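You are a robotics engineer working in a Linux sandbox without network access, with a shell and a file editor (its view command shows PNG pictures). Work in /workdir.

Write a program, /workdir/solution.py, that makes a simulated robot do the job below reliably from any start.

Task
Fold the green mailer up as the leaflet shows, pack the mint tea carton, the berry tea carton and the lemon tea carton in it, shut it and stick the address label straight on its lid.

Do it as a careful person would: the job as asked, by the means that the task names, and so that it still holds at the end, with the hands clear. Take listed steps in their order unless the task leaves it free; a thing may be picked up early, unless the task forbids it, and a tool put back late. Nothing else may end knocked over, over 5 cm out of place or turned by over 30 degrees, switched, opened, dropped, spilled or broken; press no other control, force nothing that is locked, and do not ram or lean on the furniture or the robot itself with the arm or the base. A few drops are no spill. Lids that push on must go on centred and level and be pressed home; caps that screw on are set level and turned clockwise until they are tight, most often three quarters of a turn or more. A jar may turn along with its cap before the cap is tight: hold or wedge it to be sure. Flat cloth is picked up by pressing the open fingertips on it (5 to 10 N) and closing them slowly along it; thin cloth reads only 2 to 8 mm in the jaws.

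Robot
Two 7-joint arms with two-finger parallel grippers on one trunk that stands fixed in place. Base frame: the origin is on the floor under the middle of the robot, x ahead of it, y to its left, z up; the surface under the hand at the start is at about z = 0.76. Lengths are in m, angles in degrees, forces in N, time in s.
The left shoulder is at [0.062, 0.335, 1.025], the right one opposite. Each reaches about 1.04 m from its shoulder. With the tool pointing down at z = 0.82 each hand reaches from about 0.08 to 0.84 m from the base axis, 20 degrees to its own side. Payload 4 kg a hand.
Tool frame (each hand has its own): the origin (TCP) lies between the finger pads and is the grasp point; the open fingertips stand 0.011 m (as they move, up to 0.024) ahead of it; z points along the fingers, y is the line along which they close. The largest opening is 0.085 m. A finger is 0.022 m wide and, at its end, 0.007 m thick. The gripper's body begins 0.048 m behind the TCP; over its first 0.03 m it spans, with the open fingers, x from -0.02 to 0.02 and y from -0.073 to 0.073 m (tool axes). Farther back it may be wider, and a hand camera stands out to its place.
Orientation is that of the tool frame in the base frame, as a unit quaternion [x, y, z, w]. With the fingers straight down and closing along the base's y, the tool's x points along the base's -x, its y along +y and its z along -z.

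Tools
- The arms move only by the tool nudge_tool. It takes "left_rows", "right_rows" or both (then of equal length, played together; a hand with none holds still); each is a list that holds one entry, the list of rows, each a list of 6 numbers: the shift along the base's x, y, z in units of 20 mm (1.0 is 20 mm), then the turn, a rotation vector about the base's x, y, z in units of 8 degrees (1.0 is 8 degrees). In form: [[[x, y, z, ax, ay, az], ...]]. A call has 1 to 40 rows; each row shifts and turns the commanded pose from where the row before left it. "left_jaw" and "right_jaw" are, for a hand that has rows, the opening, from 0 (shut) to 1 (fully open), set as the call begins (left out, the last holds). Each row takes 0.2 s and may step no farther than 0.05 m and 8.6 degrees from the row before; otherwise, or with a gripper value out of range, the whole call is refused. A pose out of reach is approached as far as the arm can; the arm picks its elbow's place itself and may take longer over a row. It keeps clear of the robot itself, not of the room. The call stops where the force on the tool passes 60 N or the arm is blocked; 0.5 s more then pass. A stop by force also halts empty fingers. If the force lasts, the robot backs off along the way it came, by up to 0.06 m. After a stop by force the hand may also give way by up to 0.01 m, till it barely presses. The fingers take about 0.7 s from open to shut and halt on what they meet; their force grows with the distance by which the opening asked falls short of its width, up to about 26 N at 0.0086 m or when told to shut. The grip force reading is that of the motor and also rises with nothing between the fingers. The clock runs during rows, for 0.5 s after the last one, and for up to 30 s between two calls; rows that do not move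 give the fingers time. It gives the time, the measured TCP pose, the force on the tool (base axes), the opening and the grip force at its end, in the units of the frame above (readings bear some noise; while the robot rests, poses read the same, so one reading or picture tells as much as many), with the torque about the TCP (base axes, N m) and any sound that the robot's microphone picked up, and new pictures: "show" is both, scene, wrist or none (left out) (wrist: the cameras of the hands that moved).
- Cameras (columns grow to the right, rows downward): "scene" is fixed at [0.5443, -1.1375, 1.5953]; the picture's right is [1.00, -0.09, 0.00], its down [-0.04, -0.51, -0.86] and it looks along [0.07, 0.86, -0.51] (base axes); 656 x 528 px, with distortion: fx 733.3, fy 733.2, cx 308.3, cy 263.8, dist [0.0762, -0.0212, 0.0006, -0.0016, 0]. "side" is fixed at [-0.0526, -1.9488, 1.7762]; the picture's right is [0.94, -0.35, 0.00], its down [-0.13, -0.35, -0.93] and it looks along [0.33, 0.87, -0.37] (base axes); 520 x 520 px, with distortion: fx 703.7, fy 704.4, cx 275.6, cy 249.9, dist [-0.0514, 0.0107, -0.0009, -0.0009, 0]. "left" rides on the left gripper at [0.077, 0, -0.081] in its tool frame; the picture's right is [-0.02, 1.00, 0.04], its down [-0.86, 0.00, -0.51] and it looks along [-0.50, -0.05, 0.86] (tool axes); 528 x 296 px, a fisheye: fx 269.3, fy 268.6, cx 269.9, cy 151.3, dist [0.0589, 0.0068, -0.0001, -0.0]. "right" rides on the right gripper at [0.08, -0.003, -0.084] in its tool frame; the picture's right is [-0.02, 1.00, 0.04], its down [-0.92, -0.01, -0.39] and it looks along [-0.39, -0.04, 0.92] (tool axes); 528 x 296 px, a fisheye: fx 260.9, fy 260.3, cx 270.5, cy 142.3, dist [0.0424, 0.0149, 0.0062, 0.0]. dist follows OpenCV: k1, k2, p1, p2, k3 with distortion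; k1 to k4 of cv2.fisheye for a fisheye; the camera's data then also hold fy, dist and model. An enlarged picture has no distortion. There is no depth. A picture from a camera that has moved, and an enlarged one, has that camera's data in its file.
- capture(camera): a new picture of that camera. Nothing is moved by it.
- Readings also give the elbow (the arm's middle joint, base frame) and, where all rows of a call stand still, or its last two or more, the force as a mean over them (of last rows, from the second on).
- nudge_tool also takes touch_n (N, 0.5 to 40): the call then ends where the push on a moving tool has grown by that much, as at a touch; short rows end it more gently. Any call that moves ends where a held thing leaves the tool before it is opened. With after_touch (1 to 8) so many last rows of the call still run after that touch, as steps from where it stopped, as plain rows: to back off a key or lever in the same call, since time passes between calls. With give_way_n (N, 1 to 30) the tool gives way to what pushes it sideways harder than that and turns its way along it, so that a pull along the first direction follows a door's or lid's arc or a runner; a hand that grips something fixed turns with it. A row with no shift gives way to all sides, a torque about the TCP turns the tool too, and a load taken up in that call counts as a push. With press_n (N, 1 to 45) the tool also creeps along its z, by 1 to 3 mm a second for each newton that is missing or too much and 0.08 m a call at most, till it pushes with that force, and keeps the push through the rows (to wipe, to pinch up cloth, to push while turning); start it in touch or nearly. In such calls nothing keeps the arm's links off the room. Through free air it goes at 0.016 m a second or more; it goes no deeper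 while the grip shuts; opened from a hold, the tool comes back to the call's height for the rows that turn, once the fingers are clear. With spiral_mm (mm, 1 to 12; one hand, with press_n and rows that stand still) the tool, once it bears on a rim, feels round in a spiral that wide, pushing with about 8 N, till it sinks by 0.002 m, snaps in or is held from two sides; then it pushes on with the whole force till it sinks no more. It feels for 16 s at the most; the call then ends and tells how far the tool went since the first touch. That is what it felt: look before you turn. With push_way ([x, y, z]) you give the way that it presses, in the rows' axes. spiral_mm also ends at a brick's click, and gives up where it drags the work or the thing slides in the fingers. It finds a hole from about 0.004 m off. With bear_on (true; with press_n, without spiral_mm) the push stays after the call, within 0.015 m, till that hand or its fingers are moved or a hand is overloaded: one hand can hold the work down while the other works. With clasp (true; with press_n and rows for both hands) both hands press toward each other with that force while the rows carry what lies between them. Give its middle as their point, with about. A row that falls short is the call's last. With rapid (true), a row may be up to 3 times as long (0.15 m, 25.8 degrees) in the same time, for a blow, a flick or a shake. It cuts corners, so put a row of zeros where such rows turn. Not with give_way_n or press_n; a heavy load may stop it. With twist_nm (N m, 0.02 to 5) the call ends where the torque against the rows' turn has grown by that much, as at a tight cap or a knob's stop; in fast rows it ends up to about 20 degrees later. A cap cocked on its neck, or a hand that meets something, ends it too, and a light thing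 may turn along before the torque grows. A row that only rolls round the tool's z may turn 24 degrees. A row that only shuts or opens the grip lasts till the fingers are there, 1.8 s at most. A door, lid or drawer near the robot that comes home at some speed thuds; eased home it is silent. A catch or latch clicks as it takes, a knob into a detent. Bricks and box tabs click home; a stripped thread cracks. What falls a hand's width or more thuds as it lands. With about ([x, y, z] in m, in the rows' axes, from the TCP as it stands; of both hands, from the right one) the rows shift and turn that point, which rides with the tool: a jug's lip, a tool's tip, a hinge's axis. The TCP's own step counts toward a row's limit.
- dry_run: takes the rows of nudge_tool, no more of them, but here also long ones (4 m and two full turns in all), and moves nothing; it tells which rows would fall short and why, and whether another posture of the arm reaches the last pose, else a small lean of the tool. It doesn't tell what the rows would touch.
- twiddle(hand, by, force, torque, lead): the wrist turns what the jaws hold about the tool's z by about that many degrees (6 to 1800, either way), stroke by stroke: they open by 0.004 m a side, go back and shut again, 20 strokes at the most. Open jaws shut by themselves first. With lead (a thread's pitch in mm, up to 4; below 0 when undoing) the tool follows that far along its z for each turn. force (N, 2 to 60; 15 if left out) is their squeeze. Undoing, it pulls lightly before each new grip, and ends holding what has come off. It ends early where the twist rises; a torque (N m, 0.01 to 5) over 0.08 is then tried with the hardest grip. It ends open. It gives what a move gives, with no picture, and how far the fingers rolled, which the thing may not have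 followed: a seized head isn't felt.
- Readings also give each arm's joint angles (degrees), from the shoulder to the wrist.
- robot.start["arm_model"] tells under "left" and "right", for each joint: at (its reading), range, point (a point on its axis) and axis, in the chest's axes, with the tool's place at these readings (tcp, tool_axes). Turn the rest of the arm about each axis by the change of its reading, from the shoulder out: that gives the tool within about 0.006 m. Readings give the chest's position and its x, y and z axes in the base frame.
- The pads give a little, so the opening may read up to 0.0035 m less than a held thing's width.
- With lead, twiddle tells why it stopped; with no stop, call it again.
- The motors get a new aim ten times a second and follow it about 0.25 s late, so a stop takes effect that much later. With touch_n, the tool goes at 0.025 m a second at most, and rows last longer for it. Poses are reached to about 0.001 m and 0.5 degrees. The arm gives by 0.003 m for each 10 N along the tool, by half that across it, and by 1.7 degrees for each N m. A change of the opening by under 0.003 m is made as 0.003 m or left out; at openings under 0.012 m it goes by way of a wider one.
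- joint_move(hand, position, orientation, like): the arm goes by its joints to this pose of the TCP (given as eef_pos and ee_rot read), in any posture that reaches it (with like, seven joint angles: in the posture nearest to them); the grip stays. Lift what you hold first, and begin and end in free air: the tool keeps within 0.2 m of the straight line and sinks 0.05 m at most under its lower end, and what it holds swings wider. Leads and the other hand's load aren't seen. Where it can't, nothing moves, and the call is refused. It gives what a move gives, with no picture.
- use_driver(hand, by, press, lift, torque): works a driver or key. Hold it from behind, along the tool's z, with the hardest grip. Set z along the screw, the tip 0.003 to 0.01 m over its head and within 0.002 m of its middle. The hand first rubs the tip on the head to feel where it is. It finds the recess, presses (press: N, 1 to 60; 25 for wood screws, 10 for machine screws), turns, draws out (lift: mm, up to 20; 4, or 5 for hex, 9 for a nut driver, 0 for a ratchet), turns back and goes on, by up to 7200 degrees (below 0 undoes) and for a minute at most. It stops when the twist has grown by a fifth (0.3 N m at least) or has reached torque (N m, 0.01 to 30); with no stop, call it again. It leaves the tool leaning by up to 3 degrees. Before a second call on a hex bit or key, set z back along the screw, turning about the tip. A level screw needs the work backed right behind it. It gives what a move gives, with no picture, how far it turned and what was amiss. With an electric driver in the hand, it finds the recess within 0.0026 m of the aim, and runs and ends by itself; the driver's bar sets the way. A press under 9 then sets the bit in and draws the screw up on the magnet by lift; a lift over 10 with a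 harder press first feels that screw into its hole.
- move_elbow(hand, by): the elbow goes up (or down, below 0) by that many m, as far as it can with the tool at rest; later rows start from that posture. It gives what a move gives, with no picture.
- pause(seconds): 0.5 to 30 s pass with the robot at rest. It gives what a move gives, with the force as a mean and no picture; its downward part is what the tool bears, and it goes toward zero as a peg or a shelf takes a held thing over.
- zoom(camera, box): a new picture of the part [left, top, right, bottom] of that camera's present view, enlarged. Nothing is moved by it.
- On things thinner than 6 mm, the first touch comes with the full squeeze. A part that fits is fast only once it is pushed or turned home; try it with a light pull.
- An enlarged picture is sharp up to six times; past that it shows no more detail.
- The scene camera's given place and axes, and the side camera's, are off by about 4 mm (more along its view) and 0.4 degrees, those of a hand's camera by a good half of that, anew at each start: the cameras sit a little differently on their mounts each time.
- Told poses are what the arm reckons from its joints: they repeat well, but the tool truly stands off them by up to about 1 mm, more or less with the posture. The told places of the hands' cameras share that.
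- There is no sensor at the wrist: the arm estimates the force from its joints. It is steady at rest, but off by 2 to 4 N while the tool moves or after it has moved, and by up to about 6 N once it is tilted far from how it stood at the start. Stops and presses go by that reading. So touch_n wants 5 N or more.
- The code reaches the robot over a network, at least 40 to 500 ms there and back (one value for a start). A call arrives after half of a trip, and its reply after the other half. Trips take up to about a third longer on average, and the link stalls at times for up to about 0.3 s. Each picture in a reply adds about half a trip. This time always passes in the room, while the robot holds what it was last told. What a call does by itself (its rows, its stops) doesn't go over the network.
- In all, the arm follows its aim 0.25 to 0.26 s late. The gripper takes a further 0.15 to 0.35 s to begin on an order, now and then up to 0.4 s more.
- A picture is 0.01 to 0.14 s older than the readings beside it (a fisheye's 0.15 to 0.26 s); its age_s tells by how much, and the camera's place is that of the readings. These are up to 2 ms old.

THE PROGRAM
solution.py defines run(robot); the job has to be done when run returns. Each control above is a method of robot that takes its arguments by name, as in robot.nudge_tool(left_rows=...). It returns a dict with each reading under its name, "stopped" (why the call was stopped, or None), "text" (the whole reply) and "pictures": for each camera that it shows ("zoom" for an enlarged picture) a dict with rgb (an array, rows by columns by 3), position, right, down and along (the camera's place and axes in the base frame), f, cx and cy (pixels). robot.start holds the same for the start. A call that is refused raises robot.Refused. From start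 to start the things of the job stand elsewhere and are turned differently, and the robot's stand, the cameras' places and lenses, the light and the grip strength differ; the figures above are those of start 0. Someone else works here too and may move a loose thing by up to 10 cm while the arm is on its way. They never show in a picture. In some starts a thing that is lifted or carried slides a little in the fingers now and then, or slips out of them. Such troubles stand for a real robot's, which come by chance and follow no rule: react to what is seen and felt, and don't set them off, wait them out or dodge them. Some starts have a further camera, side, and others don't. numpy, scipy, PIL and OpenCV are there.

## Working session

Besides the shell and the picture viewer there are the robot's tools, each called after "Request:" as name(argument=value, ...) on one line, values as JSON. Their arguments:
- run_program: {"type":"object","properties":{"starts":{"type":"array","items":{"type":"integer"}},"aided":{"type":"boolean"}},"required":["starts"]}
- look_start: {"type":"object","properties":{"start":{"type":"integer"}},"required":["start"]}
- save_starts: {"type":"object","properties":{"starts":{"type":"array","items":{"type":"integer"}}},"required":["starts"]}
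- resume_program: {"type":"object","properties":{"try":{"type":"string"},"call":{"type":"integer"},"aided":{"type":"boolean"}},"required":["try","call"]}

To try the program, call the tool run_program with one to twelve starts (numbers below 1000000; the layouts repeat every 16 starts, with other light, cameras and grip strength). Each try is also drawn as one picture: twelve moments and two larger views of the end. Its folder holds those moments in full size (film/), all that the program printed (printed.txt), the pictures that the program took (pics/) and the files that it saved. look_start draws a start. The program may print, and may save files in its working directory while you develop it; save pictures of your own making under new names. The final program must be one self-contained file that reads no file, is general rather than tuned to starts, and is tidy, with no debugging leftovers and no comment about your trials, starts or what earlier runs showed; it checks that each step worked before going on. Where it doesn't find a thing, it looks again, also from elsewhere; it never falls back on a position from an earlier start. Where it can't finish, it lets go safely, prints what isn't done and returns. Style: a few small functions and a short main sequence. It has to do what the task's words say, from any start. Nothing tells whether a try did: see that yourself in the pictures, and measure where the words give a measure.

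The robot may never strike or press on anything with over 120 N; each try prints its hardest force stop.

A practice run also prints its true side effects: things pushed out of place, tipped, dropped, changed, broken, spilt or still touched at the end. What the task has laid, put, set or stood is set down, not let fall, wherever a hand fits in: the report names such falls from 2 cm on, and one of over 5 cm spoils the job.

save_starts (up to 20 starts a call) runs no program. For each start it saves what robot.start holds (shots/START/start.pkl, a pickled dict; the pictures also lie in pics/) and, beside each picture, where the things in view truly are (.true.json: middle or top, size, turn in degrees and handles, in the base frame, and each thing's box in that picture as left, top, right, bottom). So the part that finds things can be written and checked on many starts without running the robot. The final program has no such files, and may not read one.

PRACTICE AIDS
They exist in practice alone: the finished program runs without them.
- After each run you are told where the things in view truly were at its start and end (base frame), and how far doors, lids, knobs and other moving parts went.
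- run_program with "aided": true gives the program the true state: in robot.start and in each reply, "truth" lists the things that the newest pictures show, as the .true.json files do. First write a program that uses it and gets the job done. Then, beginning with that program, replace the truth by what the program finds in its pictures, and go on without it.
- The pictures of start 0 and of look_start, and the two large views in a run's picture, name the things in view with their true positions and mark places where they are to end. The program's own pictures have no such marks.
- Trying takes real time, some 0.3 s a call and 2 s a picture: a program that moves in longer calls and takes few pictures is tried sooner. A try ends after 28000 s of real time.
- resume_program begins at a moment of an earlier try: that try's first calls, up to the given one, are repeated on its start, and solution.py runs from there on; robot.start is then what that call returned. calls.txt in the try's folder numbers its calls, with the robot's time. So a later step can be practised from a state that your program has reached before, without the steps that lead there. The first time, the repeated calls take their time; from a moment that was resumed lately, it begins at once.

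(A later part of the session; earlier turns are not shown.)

Request:
run_program(starts=[16,17,18,19,20,21,22,23,24,25,26,27], aided=true)

```text
start 16: the program ran to its end; ended at 6 s after 7 calls; force stops 0; side effects: none; picture: runs/037_start16/film.png
truly, at the start (base frame, m): green mailer middle [0.567, 0.086, 0.761], turned -100.0 degrees; mint tea carton middle [0.446, 0.412, 0.776], turned 104.0 degrees; green mailer inside top [0.571, 0.085, 0.763], turned -100.0 degrees; berry tea carton middle [0.515, 0.448, 0.776], turned 115.0 degrees; lemon tea carton middle [0.583, 0.468, 0.776], turned -70.0 degrees; address label middle [0.535, -0.247, 0.835], turned -115.0 degrees; tea carton board middle [0.519, 0.431, 0.764], turned -68.0 degrees; green mailer left inner wall middle [0.601, 0.279, 0.761], turned to 0.0 degrees (shut 90.0, open 0.0); green mailer left wall top middle [0.595, 0.243, 0.761], turned to 0.0 degrees (shut 90.0, open 0.0); green mailer left front ear middle [0.501, 0.208, 0.761], turned to -0.0 degrees (shut 90.0, open 0.0); green mailer right front ear middle [0.463, -0.007, 0.761], turned to -0.0 degrees (shut 90.0, open 0.0); green mailer right wall top middle [0.539, -0.072, 0.761], turned to 0.0 degrees (shut 90.0, open 0.0); green mailer right inner wall middle [0.533, -0.108, 0.761], turned to 0.0 degrees (shut 90.0, open 0.0); green mailer left outer wall middle [0.588, 0.206, 0.761], turned to -0.0 degrees (shut 90.0, open 0.0); green mailer right outer wall middle [0.546, -0.035, 0.761], turned to -0.0 degrees (shut 90.0, open 0.0); green mailer front wall middle [0.481, 0.101, 0.761], turned to 0.0 degrees (shut 90.0, open 0.0)
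truly, at the end (base frame, m): green mailer middle [0.567, 0.086, 0.761], turned -100.0 degrees; mint tea carton middle [0.446, 0.412, 0.776], turned 104.0 degrees; green mailer inside top [0.571, 0.085, 0.763], turned -100.0 degrees; berry tea carton middle [0.515, 0.448, 0.776], turned 115.0 degrees; lemon tea carton middle [0.583, 0.468, 0.776], turned -70.0 degrees; address label middle [0.535, -0.247, 0.835], turned -115.0 degrees; green mailer left front ear middle [0.501, 0.208, 0.761], turned to -0.0 degrees (shut 90.0, open 0.0); green mailer front wall middle [0.481, 0.101, 0.761], turned to 0.0 degrees (shut 90.0, open 0.0); label feeder middle [0.579, -0.267, 0.797], turned -115.0 degrees; green mailer right inner wall middle [0.533, -0.108, 0.761], turned to 0.0 degrees (shut 90.0, open 0.0); green mailer right wall top middle [0.539, -0.072, 0.761], turned to 0.0 degrees (shut 90.0, open 0.0); green mailer left outer wall middle [0.588, 0.206, 0.761], turned to -0.0 degrees (shut 90.0, open 0.0); green mailer left wall top middle [0.595, 0.243, 0.761], turned to 0.0 degrees (shut 90.0, open 0.0); green mailer right front ear middle [0.463, -0.007, 0.761], turned to -0.0 degrees (shut 90.0, open 0.0); green mailer right outer wall middle [0.546, -0.035, 0.761], turned to -0.0 degrees (shut 90.0, open 0.0); green mailer left inner wall middle [0.601, 0.279, 0.761], turned to 0.0 degrees (shut 90.0, open 0.0)
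truly, parts that move: green mailer left inner wall turns from 90 (shut) to 0 (open) degrees: 0 at the start, 0 to 0 on the way, 0 at the end; green mailer left wall top turns from 90 (shut) to 0 (open) degrees: 0 at the start, 0 to 0 on the way, 0 at the end; green mailer left front ear turns from 90 (shut) to 0 (open) degrees: -0 at the start, -0 to -0 on the way, -0 at the end; green mailer right front ear turns from 90 (shut) to 0 (open) degrees: -0 at the start, -0 to -0 on the way, -0 at the end; green mailer right wall top turns from 90 (shut) to 0 (open) degrees: 0 at the start, 0 to 0 on the way, 0 at the end; green mailer right inner wall turns from 90 (shut) to 0 (open) degrees: 0 at the start, 0 to 0 on the way, 0 at the end; green mailer left outer wall turns from 90 (shut) to 0 (open) degrees: -0 at the start, -0 to -0 on the way, -0 at the end; green mailer right outer wall turns from 90 (shut) to 0 (open) degrees: -0 at the start, -0 to -0 on the way, -0 at the end

start 17: the program ran to its end; ended at 23 s after 5 calls; force stops 0; side effects: none; picture: runs/037_start17/film.png
truly, at the start (base frame, m): green mailer middle [0.479, -0.114, 0.761], turned -84.0 degrees; mint tea carton middle [0.442, 0.25, 0.775], turned 92.0 degrees; green mailer inside top [0.483, -0.113, 0.763], turned -84.0 degrees; berry tea carton middle [0.613, 0.233, 0.775], turned -106.0 degrees; lemon tea carton middle [0.518, 0.243, 0.775], turned 93.0 degrees; address label middle [0.4, -0.415, 0.835], turned -115.0 degrees; green mailer right outer wall middle [0.49, -0.236, 0.761], turned to -0.0 degrees (shut 90.0, open 0.0); green mailer right wall top middle [0.494, -0.273, 0.761], turned to 0.0 degrees (shut 90.0, open 0.0); green mailer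 right back ear middle [0.575, -0.214, 0.761], turned to 0.0 degrees (shut 90.0, open 0.0); green mailer right inner wall middle [0.498, -0.309, 0.761], turned to 0.0 degrees (shut 90.0, open 0.0); green mailer right front ear middle [0.403, -0.23, 0.761], turned to -0.0 degrees (shut 90.0, open 0.0); green mailer back wall middle [0.566, -0.105, 0.761], turned to -0.0 degrees (shut 90.0, open 0.0); green mailer front wall middle [0.391, -0.122, 0.761], turned to 0.0 degrees (shut 90.0, open 0.0); green mailer right lid wing middle [0.662, -0.199, 0.761], turned to 0.0 degrees (shut 90.0, open 0.0); green mailer lid middle [0.652, -0.097, 0.761], turned to -0.0 degrees (shut 90.0, open 0.0); label feeder middle [0.444, -0.435, 0.797], turned -115.0 degrees
truly, at the end (base frame, m): green mailer middle [0.479, -0.114, 0.761], turned -84.0 degrees; mint tea carton middle [0.442, 0.25, 0.775], turned 92.0 degrees; green mailer inside top [0.483, -0.113, 0.763], turned -84.0 degrees; berry tea carton middle [0.613, 0.233, 0.775], turned -106.0 degrees; lemon tea carton middle [0.518, 0.243, 0.775], turned 93.0 degrees; address label middle [0.4, -0.415, 0.835], turned -115.0 degrees; label feeder middle [0.444, -0.435, 0.797], turned -115.0 degrees; tea carton board middle [0.529, 0.239, 0.764], turned 94.0 degrees; green mailer right inner wall middle [0.498, -0.309, 0.761], turned to 0.0 degrees (shut 90.0, open 0.0); green mailer left inner wall middle [0.46, 0.082, 0.761], turned to 0.0 degrees (shut 90.0, open 0.0); green mailer right wall top middle [0.494, -0.273, 0.761], turned to 0.0 degrees (shut 90.0, open 0.0); green mailer right front ear middle [0.403, -0.23, 0.761], turned to -0.0 degrees (shut 90.0, open 0.0); water jug middle [0.645, 0.452, 0.865],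 turned 124.0 degrees; green mailer left wall top middle [0.463, 0.045, 0.761], turned to 0.0 degrees (shut 90.0, open 0.0); milk jug middle [0.748, 0.2, 0.81], turned 153.0 degrees; green mailer right outer wall middle [0.49, -0.236, 0.761], turned to -0.0 degrees (shut 90.0, open 0.0)
truly, parts that move: green mailer right outer wall turns from 90 (shut) to 0 (open) degrees: -0 at the start, -0 to -0 on the way, -0 at the end; green mailer right wall top turns from 90 (shut) to 0 (open) degrees: 0 at the start, 0 to 0 on the way, 0 at the end; green mailer right back ear turns from 90 (shut) to 0 (open) degrees: 0 at the start, 0 to 0 on the way, 0 at the end; green mailer right inner wall turns from 90 (shut) to 0 (open) degrees: 0 at the start, 0 to 0 on the way, 0 at the end; green mailer right front ear turns from 90 (shut) to 0 (open) degrees: -0 at the start, -0 to -0 on the way, -0 at the end; green mailer back wall turns from 90 (shut) to 0 (open) degrees: -0 at the start, -0 to -0 on the way, -0 at the end; green mailer front wall turns from 90 (shut) to 0 (open) degrees: 0 at the start, 0 to 0 on the way, 0 at the end; green mailer right lid wing turns from 90 (shut) to 0 (open) degrees: 0 at the start, 0 to 0 on the way, 0 at the end

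start 18: the program ran to its end; ended at 7 s after 7 calls; force stops 0; side effects: none; picture: runs/037_start18/film.png
truly, at the start (base frame, m): green mailer middle [0.609, 0.132, 0.761], turned -104.0 degrees; mint tea carton middle [0.607, 0.449, 0.776], turned 102.0 degrees; green mailer inside top [0.613, 0.131, 0.763], turned -104.0 degrees; berry tea carton middle [0.689, 0.449, 0.776], turned 100.0 degrees; lemon tea carton middle [0.524, 0.421, 0.776], turned -74.0 degrees; address label middle [0.565, -0.19, 0.835], turned -93.0 degrees; green mailer right front ear middle [0.498, 0.048, 0.761], turned to -0.0 degrees (shut 90.0, open 0.0); green mailer right inner wall middle [0.56, -0.059, 0.761], turned to 0.0 degrees (shut 90.0, open 0.0); green mailer right wall top middle [0.569, -0.023, 0.761], turned to 0.0 degrees (shut 90.0, open 0.0); tea carton board middle [0.601, 0.439, 0.764], turned 103.0 degrees; green mailer right outer wall middle [0.579, 0.013, 0.761], turned to -0.0 degrees (shut 90.0, open 0.0); green mailer front wall middle [0.524, 0.153, 0.761], turned to 0.0 degrees (shut 90.0, open 0.0); water jug middle [0.737, 0.662, 0.865], turned 71.0 degrees; green mailer right back ear middle [0.666, 0.005, 0.761], turned to 0.0 degrees (shut 90.0, open 0.0); label feeder middle [0.613, -0.192, 0.797], turned -93.0 degrees; green mailer left inner wall middle [0.658, 0.322, 0.761], turned to 0.0 degrees (shut 90.0, open 0.0)
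truly, at the end (base frame, m): green mailer middle [0.609, 0.132, 0.761], turned -104.0 degrees; mint tea carton middle [0.607, 0.449, 0.776], turned 102.0 degrees; green mailer inside top [0.613, 0.131, 0.763], turned -104.0 degrees; berry tea carton middle [0.689, 0.449, 0.776], turned 100.0 degrees; lemon tea carton middle [0.524, 0.421, 0.776], turned -74.0 degrees; address label middle [0.565, -0.19, 0.835], turned -93.0 degrees; green mailer front wall middle [0.524, 0.153, 0.761], turned to 0.0 degrees (shut 90.0, open 0.0); label feeder middle [0.613, -0.192, 0.797], turned -93.0 degrees; green mailer left front ear middle [0.552, 0.258, 0.761], turned to -0.0 degrees (shut 90.0, open 0.0); green mailer right front ear middle [0.498, 0.048, 0.761], turned to -0.0 degrees (shut 90.0, open 0.0); green mailer right inner wall middle [0.56, -0.059, 0.761], turned to 0.0 degrees (shut 90.0, open 0.0); green mailer right wall top middle [0.569, -0.023, 0.761], turned to 0.0 degrees (shut 90.0, open 0.0); green mailer left outer wall middle [0.639, 0.25, 0.761], turned to -0.0 degrees (shut 90.0, open 0.0); green mailer right outer wall middle [0.579, 0.013, 0.761], turned to -0.0 degrees (shut 90.0, open 0.0); green mailer left wall top middle [0.649, 0.286, 0.761], turned to 0.0 degrees (shut 90.0, open 0.0); green mailer left inner wall middle [0.658, 0.322, 0.761], turned to 0.0 degrees (shut 90.0, open 0.0)
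truly, parts that move: green mailer right front ear turns from 90 (shut) to 0 (open) degrees: -0 at the start, -0 to -0 on the way, -0 at the end; green mailer right inner wall turns from 90 (shut) to 0 (open) degrees: 0 at the start, 0 to 0 on the way, 0 at the end; green mailer right wall top turns from 90 (shut) to 0 (open) degrees: 0 at the start, 0 to 0 on the way, 0 at the end; green mailer right outer wall turns from 90 (shut) to 0 (open) degrees: -0 at the start, -0 to -0 on the way, -0 at the end; green mailer front wall turns from 90 (shut) to 0 (open) degrees: 0 at the start, 0 to 0 on the way, 0 at the end; green mailer right back ear turns from 90 (shut) to 0 (open) degrees: 0 at the start, 0 to 0 on the way, 0 at the end; green mailer left inner wall turns from 90 (shut) to 0 (open) degrees: 0 at the start, 0 to 0 on the way, 0 at the end; green mailer left front ear turns from 90 (shut) to 0 (open) degrees: -0 at the start, -0 to -0 on the way, -0 at the end

start 19: the program ran to its end; ended at 6 s after 7 calls; force stops 0; side effects: none; picture: runs/037_start19/film.png
truly, at the start (base frame, m): green mailer middle [0.606, 0.152, 0.763], turned -126.0 degrees; mint tea carton middle [0.66, 0.441, 0.778], turned -76.0 degrees; green mailer inside top [0.609, 0.15, 0.765], turned -126.0 degrees; berry tea carton middle [0.504, 0.409, 0.778], turned -69.0 degrees; lemon tea carton middle [0.596, 0.42, 0.778], turned -79.0 degrees; address label middle [0.506, -0.268, 0.837], turned -110.0 degrees; tea carton board middle [0.584, 0.421, 0.766], turned -82.0 degrees; green mailer left front ear middle [0.599, 0.291, 0.763], turned to -0.0 degrees (shut 90.0, open 0.0); green mailer right inner wall middle [0.492, -0.007, 0.763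], turned to 0.0 degrees (shut 90.0, open 0.0); green mailer right wall top middle [0.513, 0.022, 0.763], turned to 0.0 degrees (shut 90.0, open 0.0); green mailer right front ear middle [0.472, 0.114, 0.763], turned to -0.0 degrees (shut 90.0, open 0.0); green mailer right outer wall middle [0.535, 0.053, 0.763], turned to -0.0 degrees (shut 90.0, open 0.0); water jug middle [0.77, 0.617, 0.867], turned 70.0 degrees; green mailer front wall middle [0.535, 0.204, 0.763], turned to 0.0 degrees (shut 90.0, open 0.0); green mailer left inner wall middle [0.721, 0.312, 0.763], turned to 0.0 degrees (shut 90.0, open 0.0); green mailer left wall top middle [0.699, 0.282, 0.763], turned to 0.0 degrees (shut 90.0, open 0.0)
truly, at the end (base frame, m): green mailer middle [0.606, 0.152, 0.763], turned -126.0 degrees; mint tea carton middle [0.66, 0.441, 0.778], turned -76.0 degrees; green mailer inside top [0.609, 0.15, 0.765], turned -126.0 degrees; berry tea carton middle [0.504, 0.409, 0.778], turned -69.0 degrees; lemon tea carton middle [0.596, 0.42, 0.778], turned -79.0 degrees; address label middle [0.506, -0.268, 0.837], turned -110.0 degrees; green mailer right front ear middle [0.472, 0.114, 0.763], turned to -0.0 degrees (shut 90.0, open 0.0); label feeder middle [0.551, -0.284, 0.799], turned -110.0 degrees; green mailer front wall middle [0.535, 0.204, 0.763], turned to 0.0 degrees (shut 90.0, open 0.0); green mailer right outer wall middle [0.535, 0.053, 0.763], turned to -0.0 degrees (shut 90.0, open 0.0); green mailer right wall top middle [0.513, 0.022, 0.763], turned to 0.0 degrees (shut 90.0, open 0.0); green mailer right inner wall middle [0.492, -0.007, 0.763], turned to 0.0 degrees (shut 90.0, open 0.0); green mailer left front ear middle [0.599, 0.291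, 0.763], turned to -0.0 degrees (shut 90.0, open 0.0); green mailer right back ear middle [0.613, 0.014, 0.763], turned to 0.0 degrees (shut 90.0, open 0.0); green mailer left outer wall middle [0.677, 0.252, 0.763], turned to -0.0 degrees (shut 90.0, open 0.0); green mailer back wall middle [0.678, 0.101, 0.763], turned to -0.0 degrees (shut 90.0, open 0.0)
truly, parts that move: green mailer left front ear turns from 90 (shut) to 0 (open) degrees: -0 at the start, -0 to -0 on the way, -0 at the end; green mailer right inner wall turns from 90 (shut) to 0 (open) degrees: 0 at the start, 0 to 0 on the way, 0 at the end; green mailer right wall top turns from 90 (shut) to 0 (open) degrees: 0 at the start, 0 to 0 on the way, 0 at the end; green mailer right front ear turns from 90 (shut) to 0 (open) degrees: -0 at the start, -0 to -0 on the way, -0 at the end; green mailer right outer wall turns from 90 (shut) to 0 (open) degrees: -0 at the start, -0 to -0 on the way, -0 at the end; green mailer front wall turns from 90 (shut) to 0 (open) degrees: 0 at the start, 0 to 0 on the way, 0 at the end; green mailer left inner wall turns from 90 (shut) to 0 (open) degrees: 0 at the start, 0 to 0 on the way, 0 at the end; green mailer left wall top turns from 90 (shut) to 0 (open) degrees: 0 at the start, 0 to 0 on the way, 0 at the end

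start 20: the program ran to its end; ended at 23 s after 5 calls; force stops 0; side effects: none; picture: runs/037_start20/film.png
truly, at the start (base frame, m): green mailer middle [0.508, -0.015, 0.769], turned -87.0 degrees; mint tea carton middle [0.686, 0.309, 0.784], turned -83.0 degrees; green mailer inside top [0.512, -0.014, 0.77], turned -87.0 degrees; berry tea carton middle [0.533, 0.317, 0.784], turned 121.0 degrees; lemon tea carton middle [0.619, 0.327, 0.784], turned 86.0 degrees; address label middle [0.482, -0.356, 0.843], turned -75.0 degrees; green mailer right front ear middle [0.427, -0.127, 0.769], turned to -0.0 degrees (shut 90.0, open 0.0); green mailer front wall middle [0.421, -0.019, 0.769], turned to 0.0 degrees (shut 90.0, open 0.0); green mailer right outer wall middle [0.514, -0.137, 0.769], turned to -0.0 degrees (shut 90.0, open 0.0); green mailer right wall top middle [0.516, -0.174, 0.769], turned to 0.0 degrees (shut 90.0, open 0.0); green mailer right inner wall middle [0.517, -0.211, 0.769], turned to 0.0 degrees (shut 90.0, open 0.0); green mailer right back ear middle [0.6, -0.119, 0.769], turned to 0.0 degrees (shut 90.0, open 0.0); green mailer back wall middle [0.596, -0.011, 0.769], turned to -0.0 degrees (shut 90.0, open 0.0); green mailer left inner wall middle [0.499, 0.182, 0.769], turned to 0.0 degrees (shut 90.0, open 0.0); green mailer left front ear middle [0.417, 0.09, 0.769], turned to -0.0 degrees (shut 90.0, open 0.0); tea carton board middle [0.606, 0.322, 0.771], turned 88.0 degrees
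truly, at the end (base frame, m): green mailer middle [0.508, -0.015, 0.769], turned -87.0 degrees; mint tea carton middle [0.686, 0.309, 0.784], turned -83.0 degrees; green mailer inside top [0.512, -0.014, 0.77], turned -87.0 degrees; berry tea carton middle [0.533, 0.317, 0.784], turned 121.0 degrees; lemon tea carton middle [0.619, 0.327, 0.784], turned 86.0 degrees; address label middle [0.482, -0.356, 0.843], turned -75.0 degrees; label feeder middle [0.528, -0.343, 0.805], turned -75.0 degrees; tea carton board middle [0.606, 0.322, 0.771], turned 88.0 degrees; green mailer right inner wall middle [0.517, -0.211, 0.769], turned to 0.0 degrees (shut 90.0, open 0.0); green mailer left inner wall middle [0.499, 0.182, 0.769], turned to 0.0 degrees (shut 90.0, open 0.0); water jug middle [0.666, 0.539, 0.872], turned 167.0 degrees; green mailer right wall top middle [0.516, -0.174, 0.769], turned to 0.0 degrees (shut 90.0, open 0.0); green mailer left wall top middle [0.501, 0.145, 0.769], turned to 0.0 degrees (shut 90.0, open 0.0); green mailer left back ear middle [0.59, 0.098, 0.769], turned to 0.0 degrees (shut 90.0, open 0.0); green mailer right outer wall middle [0.514, -0.137, 0.769], turned to -0.0 degrees (shut 90.0, open 0.0); green mailer left outer wall middle [0.503, 0.108, 0.769], turned to -0.0 degrees (shut 90.0, open 0.0)
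truly, parts that move: green mailer right front ear turns from 90 (shut) to 0 (open) degrees: -0 at the start, -0 to -0 on the way, -0 at the end; green mailer front wall turns from 90 (shut) to 0 (open) degrees: 0 at the start, 0 to 0 on the way, 0 at the end; green mailer right outer wall turns from 90 (shut) to 0 (open) degrees: -0 at the start, -0 to -0 on the way, -0 at the end; green mailer right wall top turns from 90 (shut) to 0 (open) degrees: 0 at the start, 0 to 0 on the way, 0 at the end; green mailer right inner wall turns from 90 (shut) to 0 (open) degrees: 0 at the start, 0 to 0 on the way, 0 at the end; green mailer right back ear turns from 90 (shut) to 0 (open) degrees: 0 at the start, 0 to 0 on the way, 0 at the end; green mailer back wall turns from 90 (shut) to 0 (open) degrees: -0 at the start, -0 to -0 on the way, -0 at the end; green mailer left inner wall turns from 90 (shut) to 0 (open) degrees: 0 at the start, 0 to 0 on the way, 0 at the end

start 21: the program ran to its end; ended at 25 s after 5 calls; force stops 0; side effects: none; picture: runs/037_start21/film.png
truly, at the start (base frame, m): green mailer middle [0.551, 0.019, 0.77], turned -120.0 degrees; mint tea carton middle [0.57, 0.39, 0.784], turned 27.0 degrees; green mailer inside top [0.555, 0.017, 0.771], turned -120.0 degrees; berry tea carton middle [0.658, 0.421, 0.784], turned -57.0 degrees; lemon tea carton middle [0.492, 0.357, 0.784], turned -70.0 degrees; address label middle [0.539, -0.262, 0.843], turned -123.0 degrees; tea carton board middle [0.57, 0.39, 0.772], turned -67.0 degrees; green mailer right front ear middle [0.422, -0.031, 0.77], turned to -0.0 degrees (shut 90.0, open 0.0); green mailer right wall top middle [0.471, -0.119, 0.77], turned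 to 0.0 degrees (shut 90.0, open 0.0); green mailer right outer wall middle [0.49, -0.086, 0.77], turned to -0.0 degrees (shut 90.0, open 0.0); green mailer right inner wall middle [0.452, -0.15, 0.77], turned to 0.0 degrees (shut 90.0, open 0.0); green mailer front wall middle [0.476, 0.064, 0.77], turned to 0.0 degrees (shut 90.0, open 0.0); green mailer left front ear middle [0.531, 0.157, 0.77], turned to -0.0 degrees (shut 90.0, open 0.0); water jug middle [0.682, 0.596, 0.873], turned 60.0 degrees; green mailer right back ear middle [0.571, -0.118, 0.77], turned to 0.0 degrees (shut 90.0, open 0.0); green mailer left inner wall middle [0.65, 0.189, 0.77], turned to 0.0 degrees (shut 90.0, open 0.0)
truly, at the end (base frame, m): green mailer middle [0.551, 0.019, 0.77], turned -120.0 degrees; mint tea carton middle [0.57, 0.39, 0.784], turned 27.0 degrees; green mailer inside top [0.555, 0.017, 0.771], turned -120.0 degrees; berry tea carton middle [0.658, 0.421, 0.784], turned -57.0 degrees; lemon tea carton middle [0.492, 0.357, 0.784], turned -70.0 degrees; address label middle [0.539, -0.262, 0.843], turned -123.0 degrees; label feeder middle [0.579, -0.288, 0.806], turned -123.0 degrees; tea carton board middle [0.57, 0.39, 0.772], turned -67.0 degrees; green mailer right inner wall middle [0.452, -0.15, 0.77], turned to 0.0 degrees (shut 90.0, open 0.0); green mailer right back ear middle [0.571, -0.118, 0.77], turned to 0.0 degrees (shut 90.0, open 0.0); green mailer right lid wing middle [0.65, -0.157, 0.77], turned to 0.0 degrees (shut 90.0, open 0.0); green mailer right wall top middle [0.471, -0.119, 0.77], turned to 0.0 degrees (shut 90.0, open 0.0); water jug middle [0.682, 0.596, 0.873], turned 60.0 degrees; green mailer right outer wall middle [0.49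, -0.086, 0.77], turned to -0.0 degrees (shut 90.0, open 0.0); green mailer left inner wall middle [0.65, 0.189, 0.77], turned to 0.0 degrees (shut 90.0, open 0.0); green mailer left front ear middle [0.531, 0.157, 0.77], turned to -0.0 degrees (shut 90.0, open 0.0)
truly, parts that move: green mailer right front ear turns from 90 (shut) to 0 (open) degrees: -0 at the start, -0 to -0 on the way, -0 at the end; green mailer right wall top turns from 90 (shut) to 0 (open) degrees: 0 at the start, 0 to 0 on the way, 0 at the end; green mailer right outer wall turns from 90 (shut) to 0 (open) degrees: -0 at the start, -0 to -0 on the way, -0 at the end; green mailer right inner wall turns from 90 (shut) to 0 (open) degrees: 0 at the start, 0 to 0 on the way, 0 at the end; green mailer front wall turns from 90 (shut) to 0 (open) degrees: 0 at the start, 0 to 0 on the way, 0 at the end; green mailer left front ear turns from 90 (shut) to 0 (open) degrees: -0 at the start, -0 to -0 on the way, -0 at the end; green mailer right back ear turns from 90 (shut) to 0 (open) degrees: 0 at the start, 0 to 0 on the way, 0 at the end; green mailer left inner wall turns from 90 (shut) to 0 (open) degrees: 0 at the start, 0 to 0 on the way, 0 at the end

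start 22: the program ran to its end; ended at 23 s after 5 calls; force stops 0; side effects: none; picture: runs/037_start22/film.png
truly, at the start (base frame, m): green mailer middle [0.579, -0.112, 0.765], turned -134.0 degrees; mint tea carton middle [0.566, 0.239, 0.779], turned 5.0 degrees; green mailer inside top [0.582, -0.115, 0.766], turned -134.0 degrees; berry tea carton middle [0.557, 0.324, 0.779], turned -170.0 degrees; lemon tea carton middle [0.589, 0.159, 0.779], turned -149.0 degrees; address label middle [0.543, -0.449, 0.838], turned -77.0 degrees; green mailer right outer wall middle [0.493, -0.199, 0.765], turned to -0.0 degrees (shut 90.0, open 0.0); green mailer right wall top middle [0.467, -0.226, 0.765], turned to 0.0 degrees (shut 90.0, open 0.0); green mailer right back ear middle [0.565, -0.25, 0.765], turned to 0.0 degrees (shut 90.0, open 0.0); green mailer right front ear middle [0.441, -0.129, 0.765], turned to -0.0 degrees (shut 90.0, open 0.0); green mailer right inner wall middle [0.441, -0.252, 0.765], turned to 0.0 degrees (shut 90.0, open 0.0); green mailer back wall middle [0.642, -0.174, 0.765], turned to -0.0 degrees (shut 90.0, open 0.0); green mailer front wall middle [0.517, -0.05, 0.765], turned to 0.0 degrees (shut 90.0, open 0.0); green mailer right lid wing middle [0.632, -0.307, 0.765], turned to 0.0 degrees (shut 90.0, open 0.0); tea carton board middle [0.578, 0.234, 0.767], turned 7.0 degrees; green mailer lid middle [0.704, -0.234, 0.765], turned to -0.0 degrees (shut 90.0, open 0.0)
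truly, at the end (base frame, m): green mailer middle [0.579, -0.112, 0.765], turned -134.0 degrees; mint tea carton middle [0.566, 0.239, 0.779], turned 5.0 degrees; green mailer inside top [0.582, -0.115, 0.766], turned -134.0 degrees; berry tea carton middle [0.557, 0.324, 0.779], turned -170.0 degrees; lemon tea carton middle [0.589, 0.159, 0.779], turned -149.0 degrees; address label middle [0.543, -0.449, 0.838], turned -77.0 degrees; label feeder middle [0.59, -0.438, 0.801], turned -77.0 degrees; tea carton board middle [0.578, 0.234, 0.767], turned 7.0 degrees; green mailer right lid wing middle [0.632, -0.307, 0.765], turned to 0.0 degrees (shut 90.0, open 0.0); green mailer left front ear middle [0.594, 0.027, 0.765], turned to -0.0 degrees (shut 90.0, open 0.0); green mailer right back ear middle [0.565, -0.25, 0.765], turned to 0.0 degrees (shut 90.0, open 0.0); green mailer right inner wall middle [0.441, -0.252, 0.765], turned to 0.0 degrees (shut 90.0, open 0.0); green mailer right wall top middle [0.467, -0.226, 0.765], turned to 0.0 degrees (shut 90.0, open 0.0); green mailer left inner wall middle [0.717, 0.028, 0.765], turned to 0.0 degrees (shut 90.0, open 0.0); green mailer left wall top middle [0.691, 0.002, 0.765], turned to 0.0 degrees (shut 90.0, open 0.0); water jug middle [0.783, 0.45, 0.868], turned 123.0 degrees
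truly, parts that move: green mailer right outer wall turns from 90 (shut) to 0 (open) degrees: -0 at the start, -0 to -0 on the way, -0 at the end; green mailer right wall top turns from 90 (shut) to 0 (open) degrees: 0 at the start, 0 to 0 on the way, 0 at the end; green mailer right back ear turns from 90 (shut) to 0 (open) degrees: 0 at the start, 0 to 0 on the way, 0 at the end; green mailer right front ear turns from 90 (shut) to 0 (open) degrees: -0 at the start, -0 to -0 on the way, -0 at the end; green mailer right inner wall turns from 90 (shut) to 0 (open) degrees: 0 at the start, 0 to 0 on the way, 0 at the end; green mailer back wall turns from 90 (shut) to 0 (open) degrees: -0 at the start, -0 to -0 on the way, -0 at the end; green mailer front wall turns from 90 (shut) to 0 (open) degrees: 0 at the start, 0 to 0 on the way, 0 at the end; green mailer right lid wing turns from 90 (shut) to 0 (open) degrees: 0 at the start, 0 to 0 on the way, 0 at the end

start 23: the program ran to its end; ended at 24 s after 5 calls; force stops 0; side effects: none; picture: runs/037_start23/film.png
truly, at the start (base frame, m): green mailer middle [0.474, 0.017, 0.753], turned -82.0 degrees; mint tea carton middle [0.5, 0.342, 0.768], turned 167.0 degrees; green mailer inside top [0.478, 0.017, 0.755], turned -82.0 degrees; berry tea carton middle [0.405, 0.372, 0.768], turned 99.0 degrees; lemon tea carton middle [0.583, 0.36, 0.768], turned 84.0 degrees; address label middle [0.474, -0.358, 0.827], turned -99.0 degrees; green mailer left inner wall middle [0.447, 0.212, 0.753], turned to 0.0 degrees (shut 90.0, open 0.0); tea carton board middle [0.494, 0.364, 0.756], turned -85.0 degrees; green mailer front wall middle [0.388, 0.005, 0.753], turned to 0.0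 degrees (shut 90.0, open 0.0); green mailer left wall top middle [0.452, 0.175, 0.753], turned to 0.0 degrees (shut 90.0, open 0.0); green mailer right front ear middle [0.404, -0.103, 0.753], turned to -0.0 degrees (shut 90.0, open 0.0); green mailer left outer wall middle [0.458, 0.138, 0.753], turned to -0.0 degrees (shut 90.0, open 0.0); green mailer right outer wall middle [0.491, -0.105, 0.753], turned to -0.0 degrees (shut 90.0, open 0.0); green mailer left back ear middle [0.545, 0.137, 0.753], turned to 0.0 degrees (shut 90.0, open 0.0); green mailer left front ear middle [0.374, 0.113, 0.753], turned to -0.0 degrees (shut 90.0, open 0.0); green mailer right wall top middle [0.496, -0.142, 0.753], turned to 0.0 degrees (shut 90.0, open 0.0)
truly, at the end (base frame, m): green mailer middle [0.474, 0.017, 0.753], turned -82.0 degrees; mint tea carton middle [0.5, 0.342, 0.768], turned 167.0 degrees; green mailer inside top [0.478, 0.017, 0.755], turned -82.0 degrees; berry tea carton middle [0.405, 0.372, 0.768], turned 99.0 degrees; lemon tea carton middle [0.583, 0.36, 0.768], turned 84.0 degrees; address label middle [0.474, -0.358, 0.827], turned -99.0 degrees; label feeder middle [0.521, -0.366, 0.789], turned -99.0 degrees; tea carton board middle [0.494, 0.364, 0.756], turned -85.0 degrees; green mailer left inner wall middle [0.447, 0.212, 0.753], turned to 0.0 degrees (shut 90.0, open 0.0); water jug middle [0.575, 0.565, 0.857], turned 149.0 degrees; green mailer right inner wall middle [0.501, -0.178, 0.753], turned to 0.0 degrees (shut 90.0, open 0.0); green mailer left wall top middle [0.452, 0.175, 0.753], turned to 0.0 degrees (shut 90.0, open 0.0); green mailer right wall top middle [0.496, -0.142, 0.753], turned to 0.0 degrees (shut 90.0, open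 0.0); green mailer left outer wall middle [0.458, 0.138, 0.753], turned to -0.0 degrees (shut 90.0, open 0.0); green mailer left back ear middle [0.545, 0.137, 0.753], turned to 0.0 degrees (shut 90.0, open 0.0); milk jug middle [0.752, 0.314, 0.802], turned -174.0 degrees
truly, parts that move: green mailer left inner wall turns from 90 (shut) to 0 (open) degrees: 0 at the start, 0 to 0 on the way, 0 at the end; green mailer front wall turns from 90 (shut) to 0 (open) degrees: 0 at the start, 0 to 0 on the way, 0 at the end; green mailer left wall top turns from 90 (shut) to 0 (open) degrees: 0 at the start, 0 to 0 on the way, 0 at the end; green mailer right front ear turns from 90 (shut) to 0 (open) degrees: -0 at the start, -0 to -0 on the way, -0 at the end; green mailer left outer wall turns from 90 (shut) to 0 (open) degrees: -0 at the start, -0 to -0 on the way, -0 at the end; green mailer right outer wall turns from 90 (shut) to 0 (open) degrees: -0 at the start, -0 to -0 on the way, -0 at the end; green mailer left back ear turns from 90 (shut) to 0 (open) degrees: 0 at the start, 0 to 0 on the way, 0 at the end; green mailer left front ear turns from 90 (shut) to 0 (open) degrees: -0 at the start, -0 to -0 on the way, -0 at the end

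start 24: the program ran to its end; ended at 6 s after 7 calls; force stops 0; side effects: none; picture: runs/037_start24/film.png
truly, at the start (base frame, m): green mailer middle [0.482, 0.087, 0.763], turned -123.0 degrees; mint tea carton middle [0.355, 0.358, 0.779], turned 136.0 degrees; green mailer inside top [0.485, 0.085, 0.764], turned -123.0 degrees; berry tea carton middle [0.413, 0.391, 0.779], turned 123.0 degrees; lemon tea carton middle [0.5, 0.378, 0.779], turned 114.0 degrees; address label middle [0.445, -0.289, 0.837], turned -76.0 degrees; green mailer right wall top middle [0.396, -0.047, 0.763], turned to 0.0 degrees (shut 90.0, open 0.0); green mailer right outer wall middle [0.416, -0.016, 0.763], turned to -0.0 degrees (shut 90.0, open 0.0); green mailer right inner wall middle [0.376, -0.078, 0.763], turned to 0.0 degrees (shut 90.0, open 0.0); green mailer right front ear middle [0.35, 0.042, 0.763], turned to -0.0 degrees (shut 90.0, open 0.0); green mailer right back ear middle [0.496, -0.051, 0.763], turned to 0.0 degrees (shut 90.0, open 0.0); green mailer front wall middle [0.408, 0.134, 0.763], turned to 0.0 degrees (shut 90.0, open 0.0); green mailer back wall middle [0.556, 0.04, 0.763], turned to -0.0 degrees (shut 90.0, open 0.0); water jug middle [0.613, 0.638, 0.866], turned 112.0 degrees; tea carton board middle [0.429, 0.377, 0.766], turned -75.0 degrees; green mailer right lid wing middle [0.574, -0.092, 0.763], turned to 0.0 degrees (shut 90.0, open 0.0)
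truly, at the end (base frame, m): green mailer middle [0.482, 0.087, 0.763], turned -123.0 degrees; mint tea carton middle [0.355, 0.358, 0.779], turned 136.0 degrees; green mailer inside top [0.485, 0.085, 0.764], turned -123.0 degrees; berry tea carton middle [0.413, 0.391, 0.779], turned 123.0 degrees; lemon tea carton middle [0.5, 0.378, 0.779], turned 114.0 degrees; address label middle [0.445, -0.289, 0.837], turned -76.0 degrees; label feeder middle [0.491, -0.277, 0.799], turned -76.0 degrees; green mailer left front ear middle [0.467, 0.226, 0.763], turned to -0.0 degrees (shut 90.0, open 0.0); green mailer front wall middle [0.408, 0.134, 0.763], turned to 0.0 degrees (shut 90.0, open 0.0); green mailer right inner wall middle [0.376, -0.078, 0.763], turned to 0.0 degrees (shut 90.0, open 0.0); green mailer left outer wall middle [0.548, 0.191, 0.763], turned to -0.0 degrees (shut 90.0, open 0.0); green mailer right wall top middle [0.396, -0.047, 0.763], turned to 0.0 degrees (shut 90.0, open 0.0); green mailer left wall top middle [0.568, 0.222, 0.763], turned to 0.0 degrees (shut 90.0, open 0.0); green mailer right back ear middle [0.496, -0.051, 0.763], turned to 0.0 degrees (shut 90.0, open 0.0); green mailer right front ear middle [0.35, 0.042, 0.763], turned to -0.0 degrees (shut 90.0, open 0.0); green mailer right outer wall middle [0.416, -0.016, 0.763], turned to -0.0 degrees (shut 90.0, open 0.0)
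truly, parts that move: green mailer right wall top turns from 90 (shut) to 0 (open) degrees: 0 at the start, 0 to 0 on the way, 0 at the end; green mailer right outer wall turns from 90 (shut) to 0 (open) degrees: -0 at the start, -0 to -0 on the way, -0 at the end; green mailer right inner wall turns from 90 (shut) to 0 (open) degrees: 0 at the start, 0 to 0 on the way, 0 at the end; green mailer right front ear turns from 90 (shut) to 0 (open) degrees: -0 at the start, -0 to -0 on the way, -0 at the end; green mailer right back ear turns from 90 (shut) to 0 (open) degrees: 0 at the start, 0 to 0 on the way, 0 at the end; green mailer front wall turns from 90 (shut) to 0 (open) degrees: 0 at the start, 0 to 0 on the way, 0 at the end; green mailer back wall turns from 90 (shut) to 0 (open) degrees: -0 at the start, -0 to -0 on the way, -0 at the end; green mailer right lid wing turns from 90 (shut) to 0 (open) degrees: 0 at the start, 0 to 0 on the way, 0 at the end

start 25: the program ran to its end; ended at 8 s after 7 calls; force stops 0; side effects: none; picture: runs/037_start25/film.png
truly, at the start (base frame, m): green mailer middle [0.594, 0.012, 0.754], turned 30.0 degrees; mint tea carton middle [0.478, 0.366, 0.768], turned 85.0 degrees; green mailer inside top [0.592, 0.015, 0.755], turned 30.0 degrees; berry tea carton middle [0.545, 0.351, 0.768], turned 82.0 degrees; lemon tea carton middle [0.643, 0.338, 0.768], turned -81.0 degrees; address label middle [0.528, -0.276, 0.828], turned -93.0 degrees; tea carton board middle [0.561, 0.352, 0.756], turned -99.0 degrees; green mailer left wall top middle [0.456, -0.069, 0.754], turned to 0.0 degrees (shut 90.0, open 0.0); green mailer left outer wall middle [0.488, -0.05, 0.754], turned to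 -0.0 degrees (shut 90.0, open 0.0); green mailer left inner wall middle [0.424, -0.087, 0.754], turned to 0.0 degrees (shut 90.0, open 0.0); green mailer tuck flap middle [0.464, 0.234, 0.754], turned to 0.0 degrees (shut 90.0, open 0.0); green mailer left back ear middle [0.456, 0.032, 0.754], turned to 0.0 degrees (shut 90.0, open 0.0); green mailer left front ear middle [0.544, -0.118, 0.754], turned to -0.0 degrees (shut 90.0, open 0.0); green mailer right lid wing middle [0.594, 0.214, 0.754], turned to 0.0 degrees (shut 90.0, open 0.0); green mailer lid middle [0.506, 0.163, 0.754], turned to -0.0 degrees (shut 90.0, open 0.0); green mailer left lid wing middle [0.418, 0.111, 0.754], turned to 0.0 degrees (shut 90.0, open 0.0)
truly, at the end (base frame, m): green mailer middle [0.594, 0.012, 0.754], turned 30.0 degrees; mint tea carton middle [0.478, 0.366, 0.768], turned 85.0 degrees; green mailer inside top [0.592, 0.015, 0.755], turned 30.0 degrees; berry tea carton middle [0.545, 0.351, 0.768], turned 82.0 degrees; lemon tea carton middle [0.643, 0.338, 0.768], turned -81.0 degrees; address label middle [0.528, -0.276, 0.828], turned -93.0 degrees; green mailer tuck flap middle [0.464, 0.234, 0.754], turned to 0.0 degrees (shut 90.0, open 0.0); green mailer left lid wing middle [0.418, 0.111, 0.754], turned to 0.0 degrees (shut 90.0, open 0.0); green mailer lid middle [0.506, 0.163, 0.754], turned to -0.0 degrees (shut 90.0, open 0.0); green mailer left inner wall middle [0.424, -0.087, 0.754], turned to 0.0 degrees (shut 90.0, open 0.0); label feeder middle [0.576, -0.278, 0.79], turned -93.0 degrees; green mailer left wall top middle [0.456, -0.069, 0.754], turned to 0.0 degrees (shut 90.0, open 0.0); green mailer left front ear middle [0.544, -0.118, 0.754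], turned to -0.0 degrees (shut 90.0, open 0.0); green mailer left outer wall middle [0.488, -0.05, 0.754], turned to -0.0 degrees (shut 90.0, open 0.0); green mailer back wall middle [0.55, 0.088, 0.754], turned to -0.0 degrees (shut 90.0, open 0.0); green mailer left back ear middle [0.456, 0.032, 0.754], turned to 0.0 degrees (shut 90.0, open 0.0)
truly, parts that move: green mailer left wall top turns from 90 (shut) to 0 (open) degrees: 0 at the start, 0 to 0 on the way, 0 at the end; green mailer left outer wall turns from 90 (shut) to 0 (open) degrees: -0 at the start, -0 to -0 on the way, -0 at the end; green mailer left inner wall turns from 90 (shut) to 0 (open) degrees: 0 at the start, 0 to 0 on the way, 0 at the end; green mailer tuck flap turns from 90 (shut) to 0 (open) degrees: 0 at the start, 0 to 0 on the way, 0 at the end; green mailer left back ear turns from 90 (shut) to 0 (open) degrees: 0 at the start, 0 to 0 on the way, 0 at the end; green mailer left front ear turns from 90 (shut) to 0 (open) degrees: -0 at the start, -0 to -0 on the way, -0 at the end; green mailer right lid wing turns from 90 (shut) to 0 (open) degrees: 0 at the start, 0 to 0 on the way, 0 at the end; green mailer lid turns from 90 (shut) to 0 (open) degrees: -0 at the start, -0 to -0 on the way, -0 at the end

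start 26: the program ran to its end; ended at 30 s after 5 calls; force stops 0; side effects: none; picture: runs/037_start26/film.png
truly, at the start (base frame, m): green mailer middle [0.587, 0.014, 0.768], turned -81.0 degrees; mint tea carton middle [0.671, 0.247, 0.783], turned 115.0 degrees; green mailer inside top [0.591, 0.014, 0.77], turned -81.0 degrees; berry tea carton middle [0.798, 0.324, 0.783], turned 140.0 degrees; lemon tea carton middle [0.727, 0.303, 0.783], turned 131.0 degrees; address label middle [0.564, -0.339, 0.842], turned -125.0 degrees; green mailer right front ear middle [0.519, -0.108, 0.768], turned to -0.0 degrees (shut 90.0, open 0.0); green mailer front wall middle [0.5, -0.001, 0.768], turned to 0.0 degrees (shut 90.0, open 0.0); green mailer right outer wall middle [0.607, -0.107, 0.768], turned to -0.0 degrees (shut 90.0, open 0.0); green mailer right wall top middle [0.613, -0.144, 0.768], turned to 0.0 degrees (shut 90.0, open 0.0); green mailer right inner wall middle [0.619, -0.18, 0.768], turned to 0.0 degrees (shut 90.0, open 0.0); green mailer left inner wall middle [0.554, 0.208, 0.768], turned to 0.0 degrees (shut 90.0, open 0.0); green mailer left front ear middle [0.484, 0.107, 0.768], turned to -0.0 degrees (shut 90.0, open 0.0); green mailer left wall top middle [0.561, 0.171, 0.768], turned to 0.0 degrees (shut 90.0, open 0.0); green mailer right back ear middle [0.69, -0.079, 0.768], turned to 0.0 degrees (shut 90.0, open 0.0); green mailer left outer wall middle [0.567, 0.135, 0.768], turned to -0.0 degrees (shut 90.0, open 0.0)
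truly, at the end (base frame, m): green mailer middle [0.587, 0.014, 0.768], turned -81.0 degrees; mint tea carton middle [0.671, 0.247, 0.783], turned 115.0 degrees; green mailer inside top [0.591, 0.014, 0.77], turned -81.0 degrees; berry tea carton middle [0.798, 0.324, 0.783], turned 140.0 degrees; lemon tea carton middle [0.727, 0.303, 0.783], turned 131.0 degrees; address label middle [0.564, -0.339, 0.842], turned -125.0 degrees; label feeder middle [0.603, -0.366, 0.804], turned -125.0 degrees; tea carton board middle [0.744, 0.297, 0.771], turned 119.0 degrees; water jug middle [0.749, 0.512, 0.872], turned 89.0 degrees; green mailer left lid wing middle [0.742, 0.143, 0.768], turned to 0.0 degrees (shut 90.0, open 0.0); green mailer right inner wall middle [0.619, -0.18, 0.768], turned to 0.0 degrees (shut 90.0, open 0.0); green mailer left back ear middle [0.654, 0.135, 0.768], turned to 0.0 degrees (shut 90.0, open 0.0); green mailer left inner wall middle [0.554, 0.208, 0.768], turned to 0.0 degrees (shut 90.0, open 0.0); green mailer right wall top middle [0.613, -0.144, 0.768], turned to 0.0 degrees (shut 90.0, open 0.0); milk jug middle [0.969, 0.303, 0.817], turned -167.0 degrees; green mailer left wall top middle [0.561, 0.171, 0.768], turned to 0.0 degrees (shut 90.0, open 0.0)
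truly, parts that move: green mailer right front ear turns from 90 (shut) to 0 (open) degrees: -0 at the start, -0 to -0 on the way, -0 at the end; green mailer front wall turns from 90 (shut) to 0 (open) degrees: 0 at the start, 0 to 0 on the way, 0 at the end; green mailer right outer wall turns from 90 (shut) to 0 (open) degrees: -0 at the start, -0 to -0 on the way, -0 at the end; green mailer right wall top turns from 90 (shut) to 0 (open) degrees: 0 at the start, 0 to 0 on the way, 0 at the end; green mailer right inner wall turns from 90 (shut) to 0 (open) degrees: 0 at the start, 0 to 0 on the way, 0 at the end; green mailer left inner wall turns from 90 (shut) to 0 (open) degrees: 0 at the start, 0 to 0 on the way, 0 at the end; green mailer left front ear turns from 90 (shut) to 0 (open) degrees: -0 at the start, -0 to -0 on the way, -0 at the end; green mailer left wall top turns from 90 (shut) to 0 (open) degrees: 0 at the start, 0 to 0 on the way, 0 at the end

start 27: the program ran to its end; ended at 8 s after 7 calls; force stops 0; side effects: none; picture: runs/037_start27/film.png
truly, at the start (base frame, m): green mailer middle [0.439, 0.116, 0.763], turned -120.0 degrees; mint tea carton middle [0.347, 0.399, 0.777], turned 78.0 degrees; green mailer inside top [0.442, 0.114, 0.764], turned -120.0 degrees; berry tea carton middle [0.422, 0.415, 0.777], turned 97.0 degrees; lemon tea carton middle [0.489, 0.436, 0.777], turned 95.0 degrees; address label middle [0.388, -0.254, 0.836], turned -92.0 degrees; water jug middle [0.654, 0.652, 0.866], turned 157.0 degrees; green mailer right outer wall middle [0.377, 0.011, 0.763], turned to -0.0 degrees (shut 90.0, open 0.0); green mailer right wall top middle [0.358, -0.022, 0.763], turned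 to 0.0 degrees (shut 90.0, open 0.0); green mailer right front ear middle [0.309, 0.066, 0.763], turned to -0.0 degrees (shut 90.0, open 0.0); green mailer right inner wall middle [0.339, -0.053, 0.763], turned to 0.0 degrees (shut 90.0, open 0.0); green mailer right back ear middle [0.459, -0.021, 0.763], turned to 0.0 degrees (shut 90.0, open 0.0); green mailer front wall middle [0.363, 0.161, 0.763], turned to 0.0 degrees (shut 90.0, open 0.0); green mailer back wall middle [0.515, 0.072, 0.763], turned to -0.0 degrees (shut 90.0, open 0.0); tea carton board middle [0.422, 0.415, 0.765], turned -83.0 degrees; green mailer right lid wing middle [0.538, -0.06, 0.763], turned to 0.0 degrees (shut 90.0, open 0.0)
truly, at the end (base frame, m): green mailer middle [0.439, 0.116, 0.763], turned -120.0 degrees; mint tea carton middle [0.347, 0.399, 0.777], turned 78.0 degrees; green mailer inside top [0.442, 0.114, 0.764], turned -120.0 degrees; berry tea carton middle [0.422, 0.415, 0.777], turned 97.0 degrees; lemon tea carton middle [0.489, 0.436, 0.777], turned 95.0 degrees; address label middle [0.388, -0.254, 0.836], turned -92.0 degrees; label feeder middle [0.436, -0.256, 0.799], turned -92.0 degrees; green mailer left front ear middle [0.419, 0.254, 0.763], turned to -0.0 degrees (shut 90.0, open 0.0); green mailer front wall middle [0.363, 0.161, 0.763], turned to 0.0 degrees (shut 90.0, open 0.0); green mailer left outer wall middle [0.501, 0.222, 0.763], turned to -0.0 degrees (shut 90.0, open 0.0); green mailer left wall top middle [0.52, 0.254, 0.763], turned to 0.0 degrees (shut 90.0, open 0.0); green mailer left back ear middle [0.569, 0.167, 0.763], turned to 0.0 degrees (shut 90.0, open 0.0); green mailer left inner wall middle [0.538, 0.286, 0.763], turned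 to 0.0 degrees (shut 90.0, open 0.0); green mailer back wall middle [0.515, 0.072, 0.763], turned to -0.0 degrees (shut 90.0, open 0.0); green mailer right inner wall middle [0.339, -0.053, 0.763], turned to 0.0 degrees (shut 90.0, open 0.0); green mailer right front ear middle [0.309, 0.066, 0.763], turned to -0.0 degrees (shut 90.0, open 0.0)
truly, parts that move: green mailer right outer wall turns from 90 (shut) to 0 (open) degrees: -0 at the start, -0 to -0 on the way, -0 at the end; green mailer right wall top turns from 90 (shut) to 0 (open) degrees: 0 at the start, 0 to 0 on the way, 0 at the end; green mailer right front ear turns from 90 (shut) to 0 (open) degrees: -0 at the start, -0 to -0 on the way, -0 at the end; green mailer right inner wall turns from 90 (shut) to 0 (open) degrees: 0 at the start, 0 to 0 on the way, 0 at the end; green mailer right back ear turns from 90 (shut) to 0 (open) degrees: 0 at the start, 0 to 0 on the way, 0 at the end; green mailer front wall turns from 90 (shut) to 0 (open) degrees: 0 at the start, 0 to 0 on the way, 0 at the end; green mailer back wall turns from 90 (shut) to 0 (open) degrees: -0 at the start, -0 to -0 on the way, -0 at the end; green mailer right lid wing turns from 90 (shut) to 0 (open) degrees: 0 at the start, 0 to 0 on the way, 0 at the end
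```

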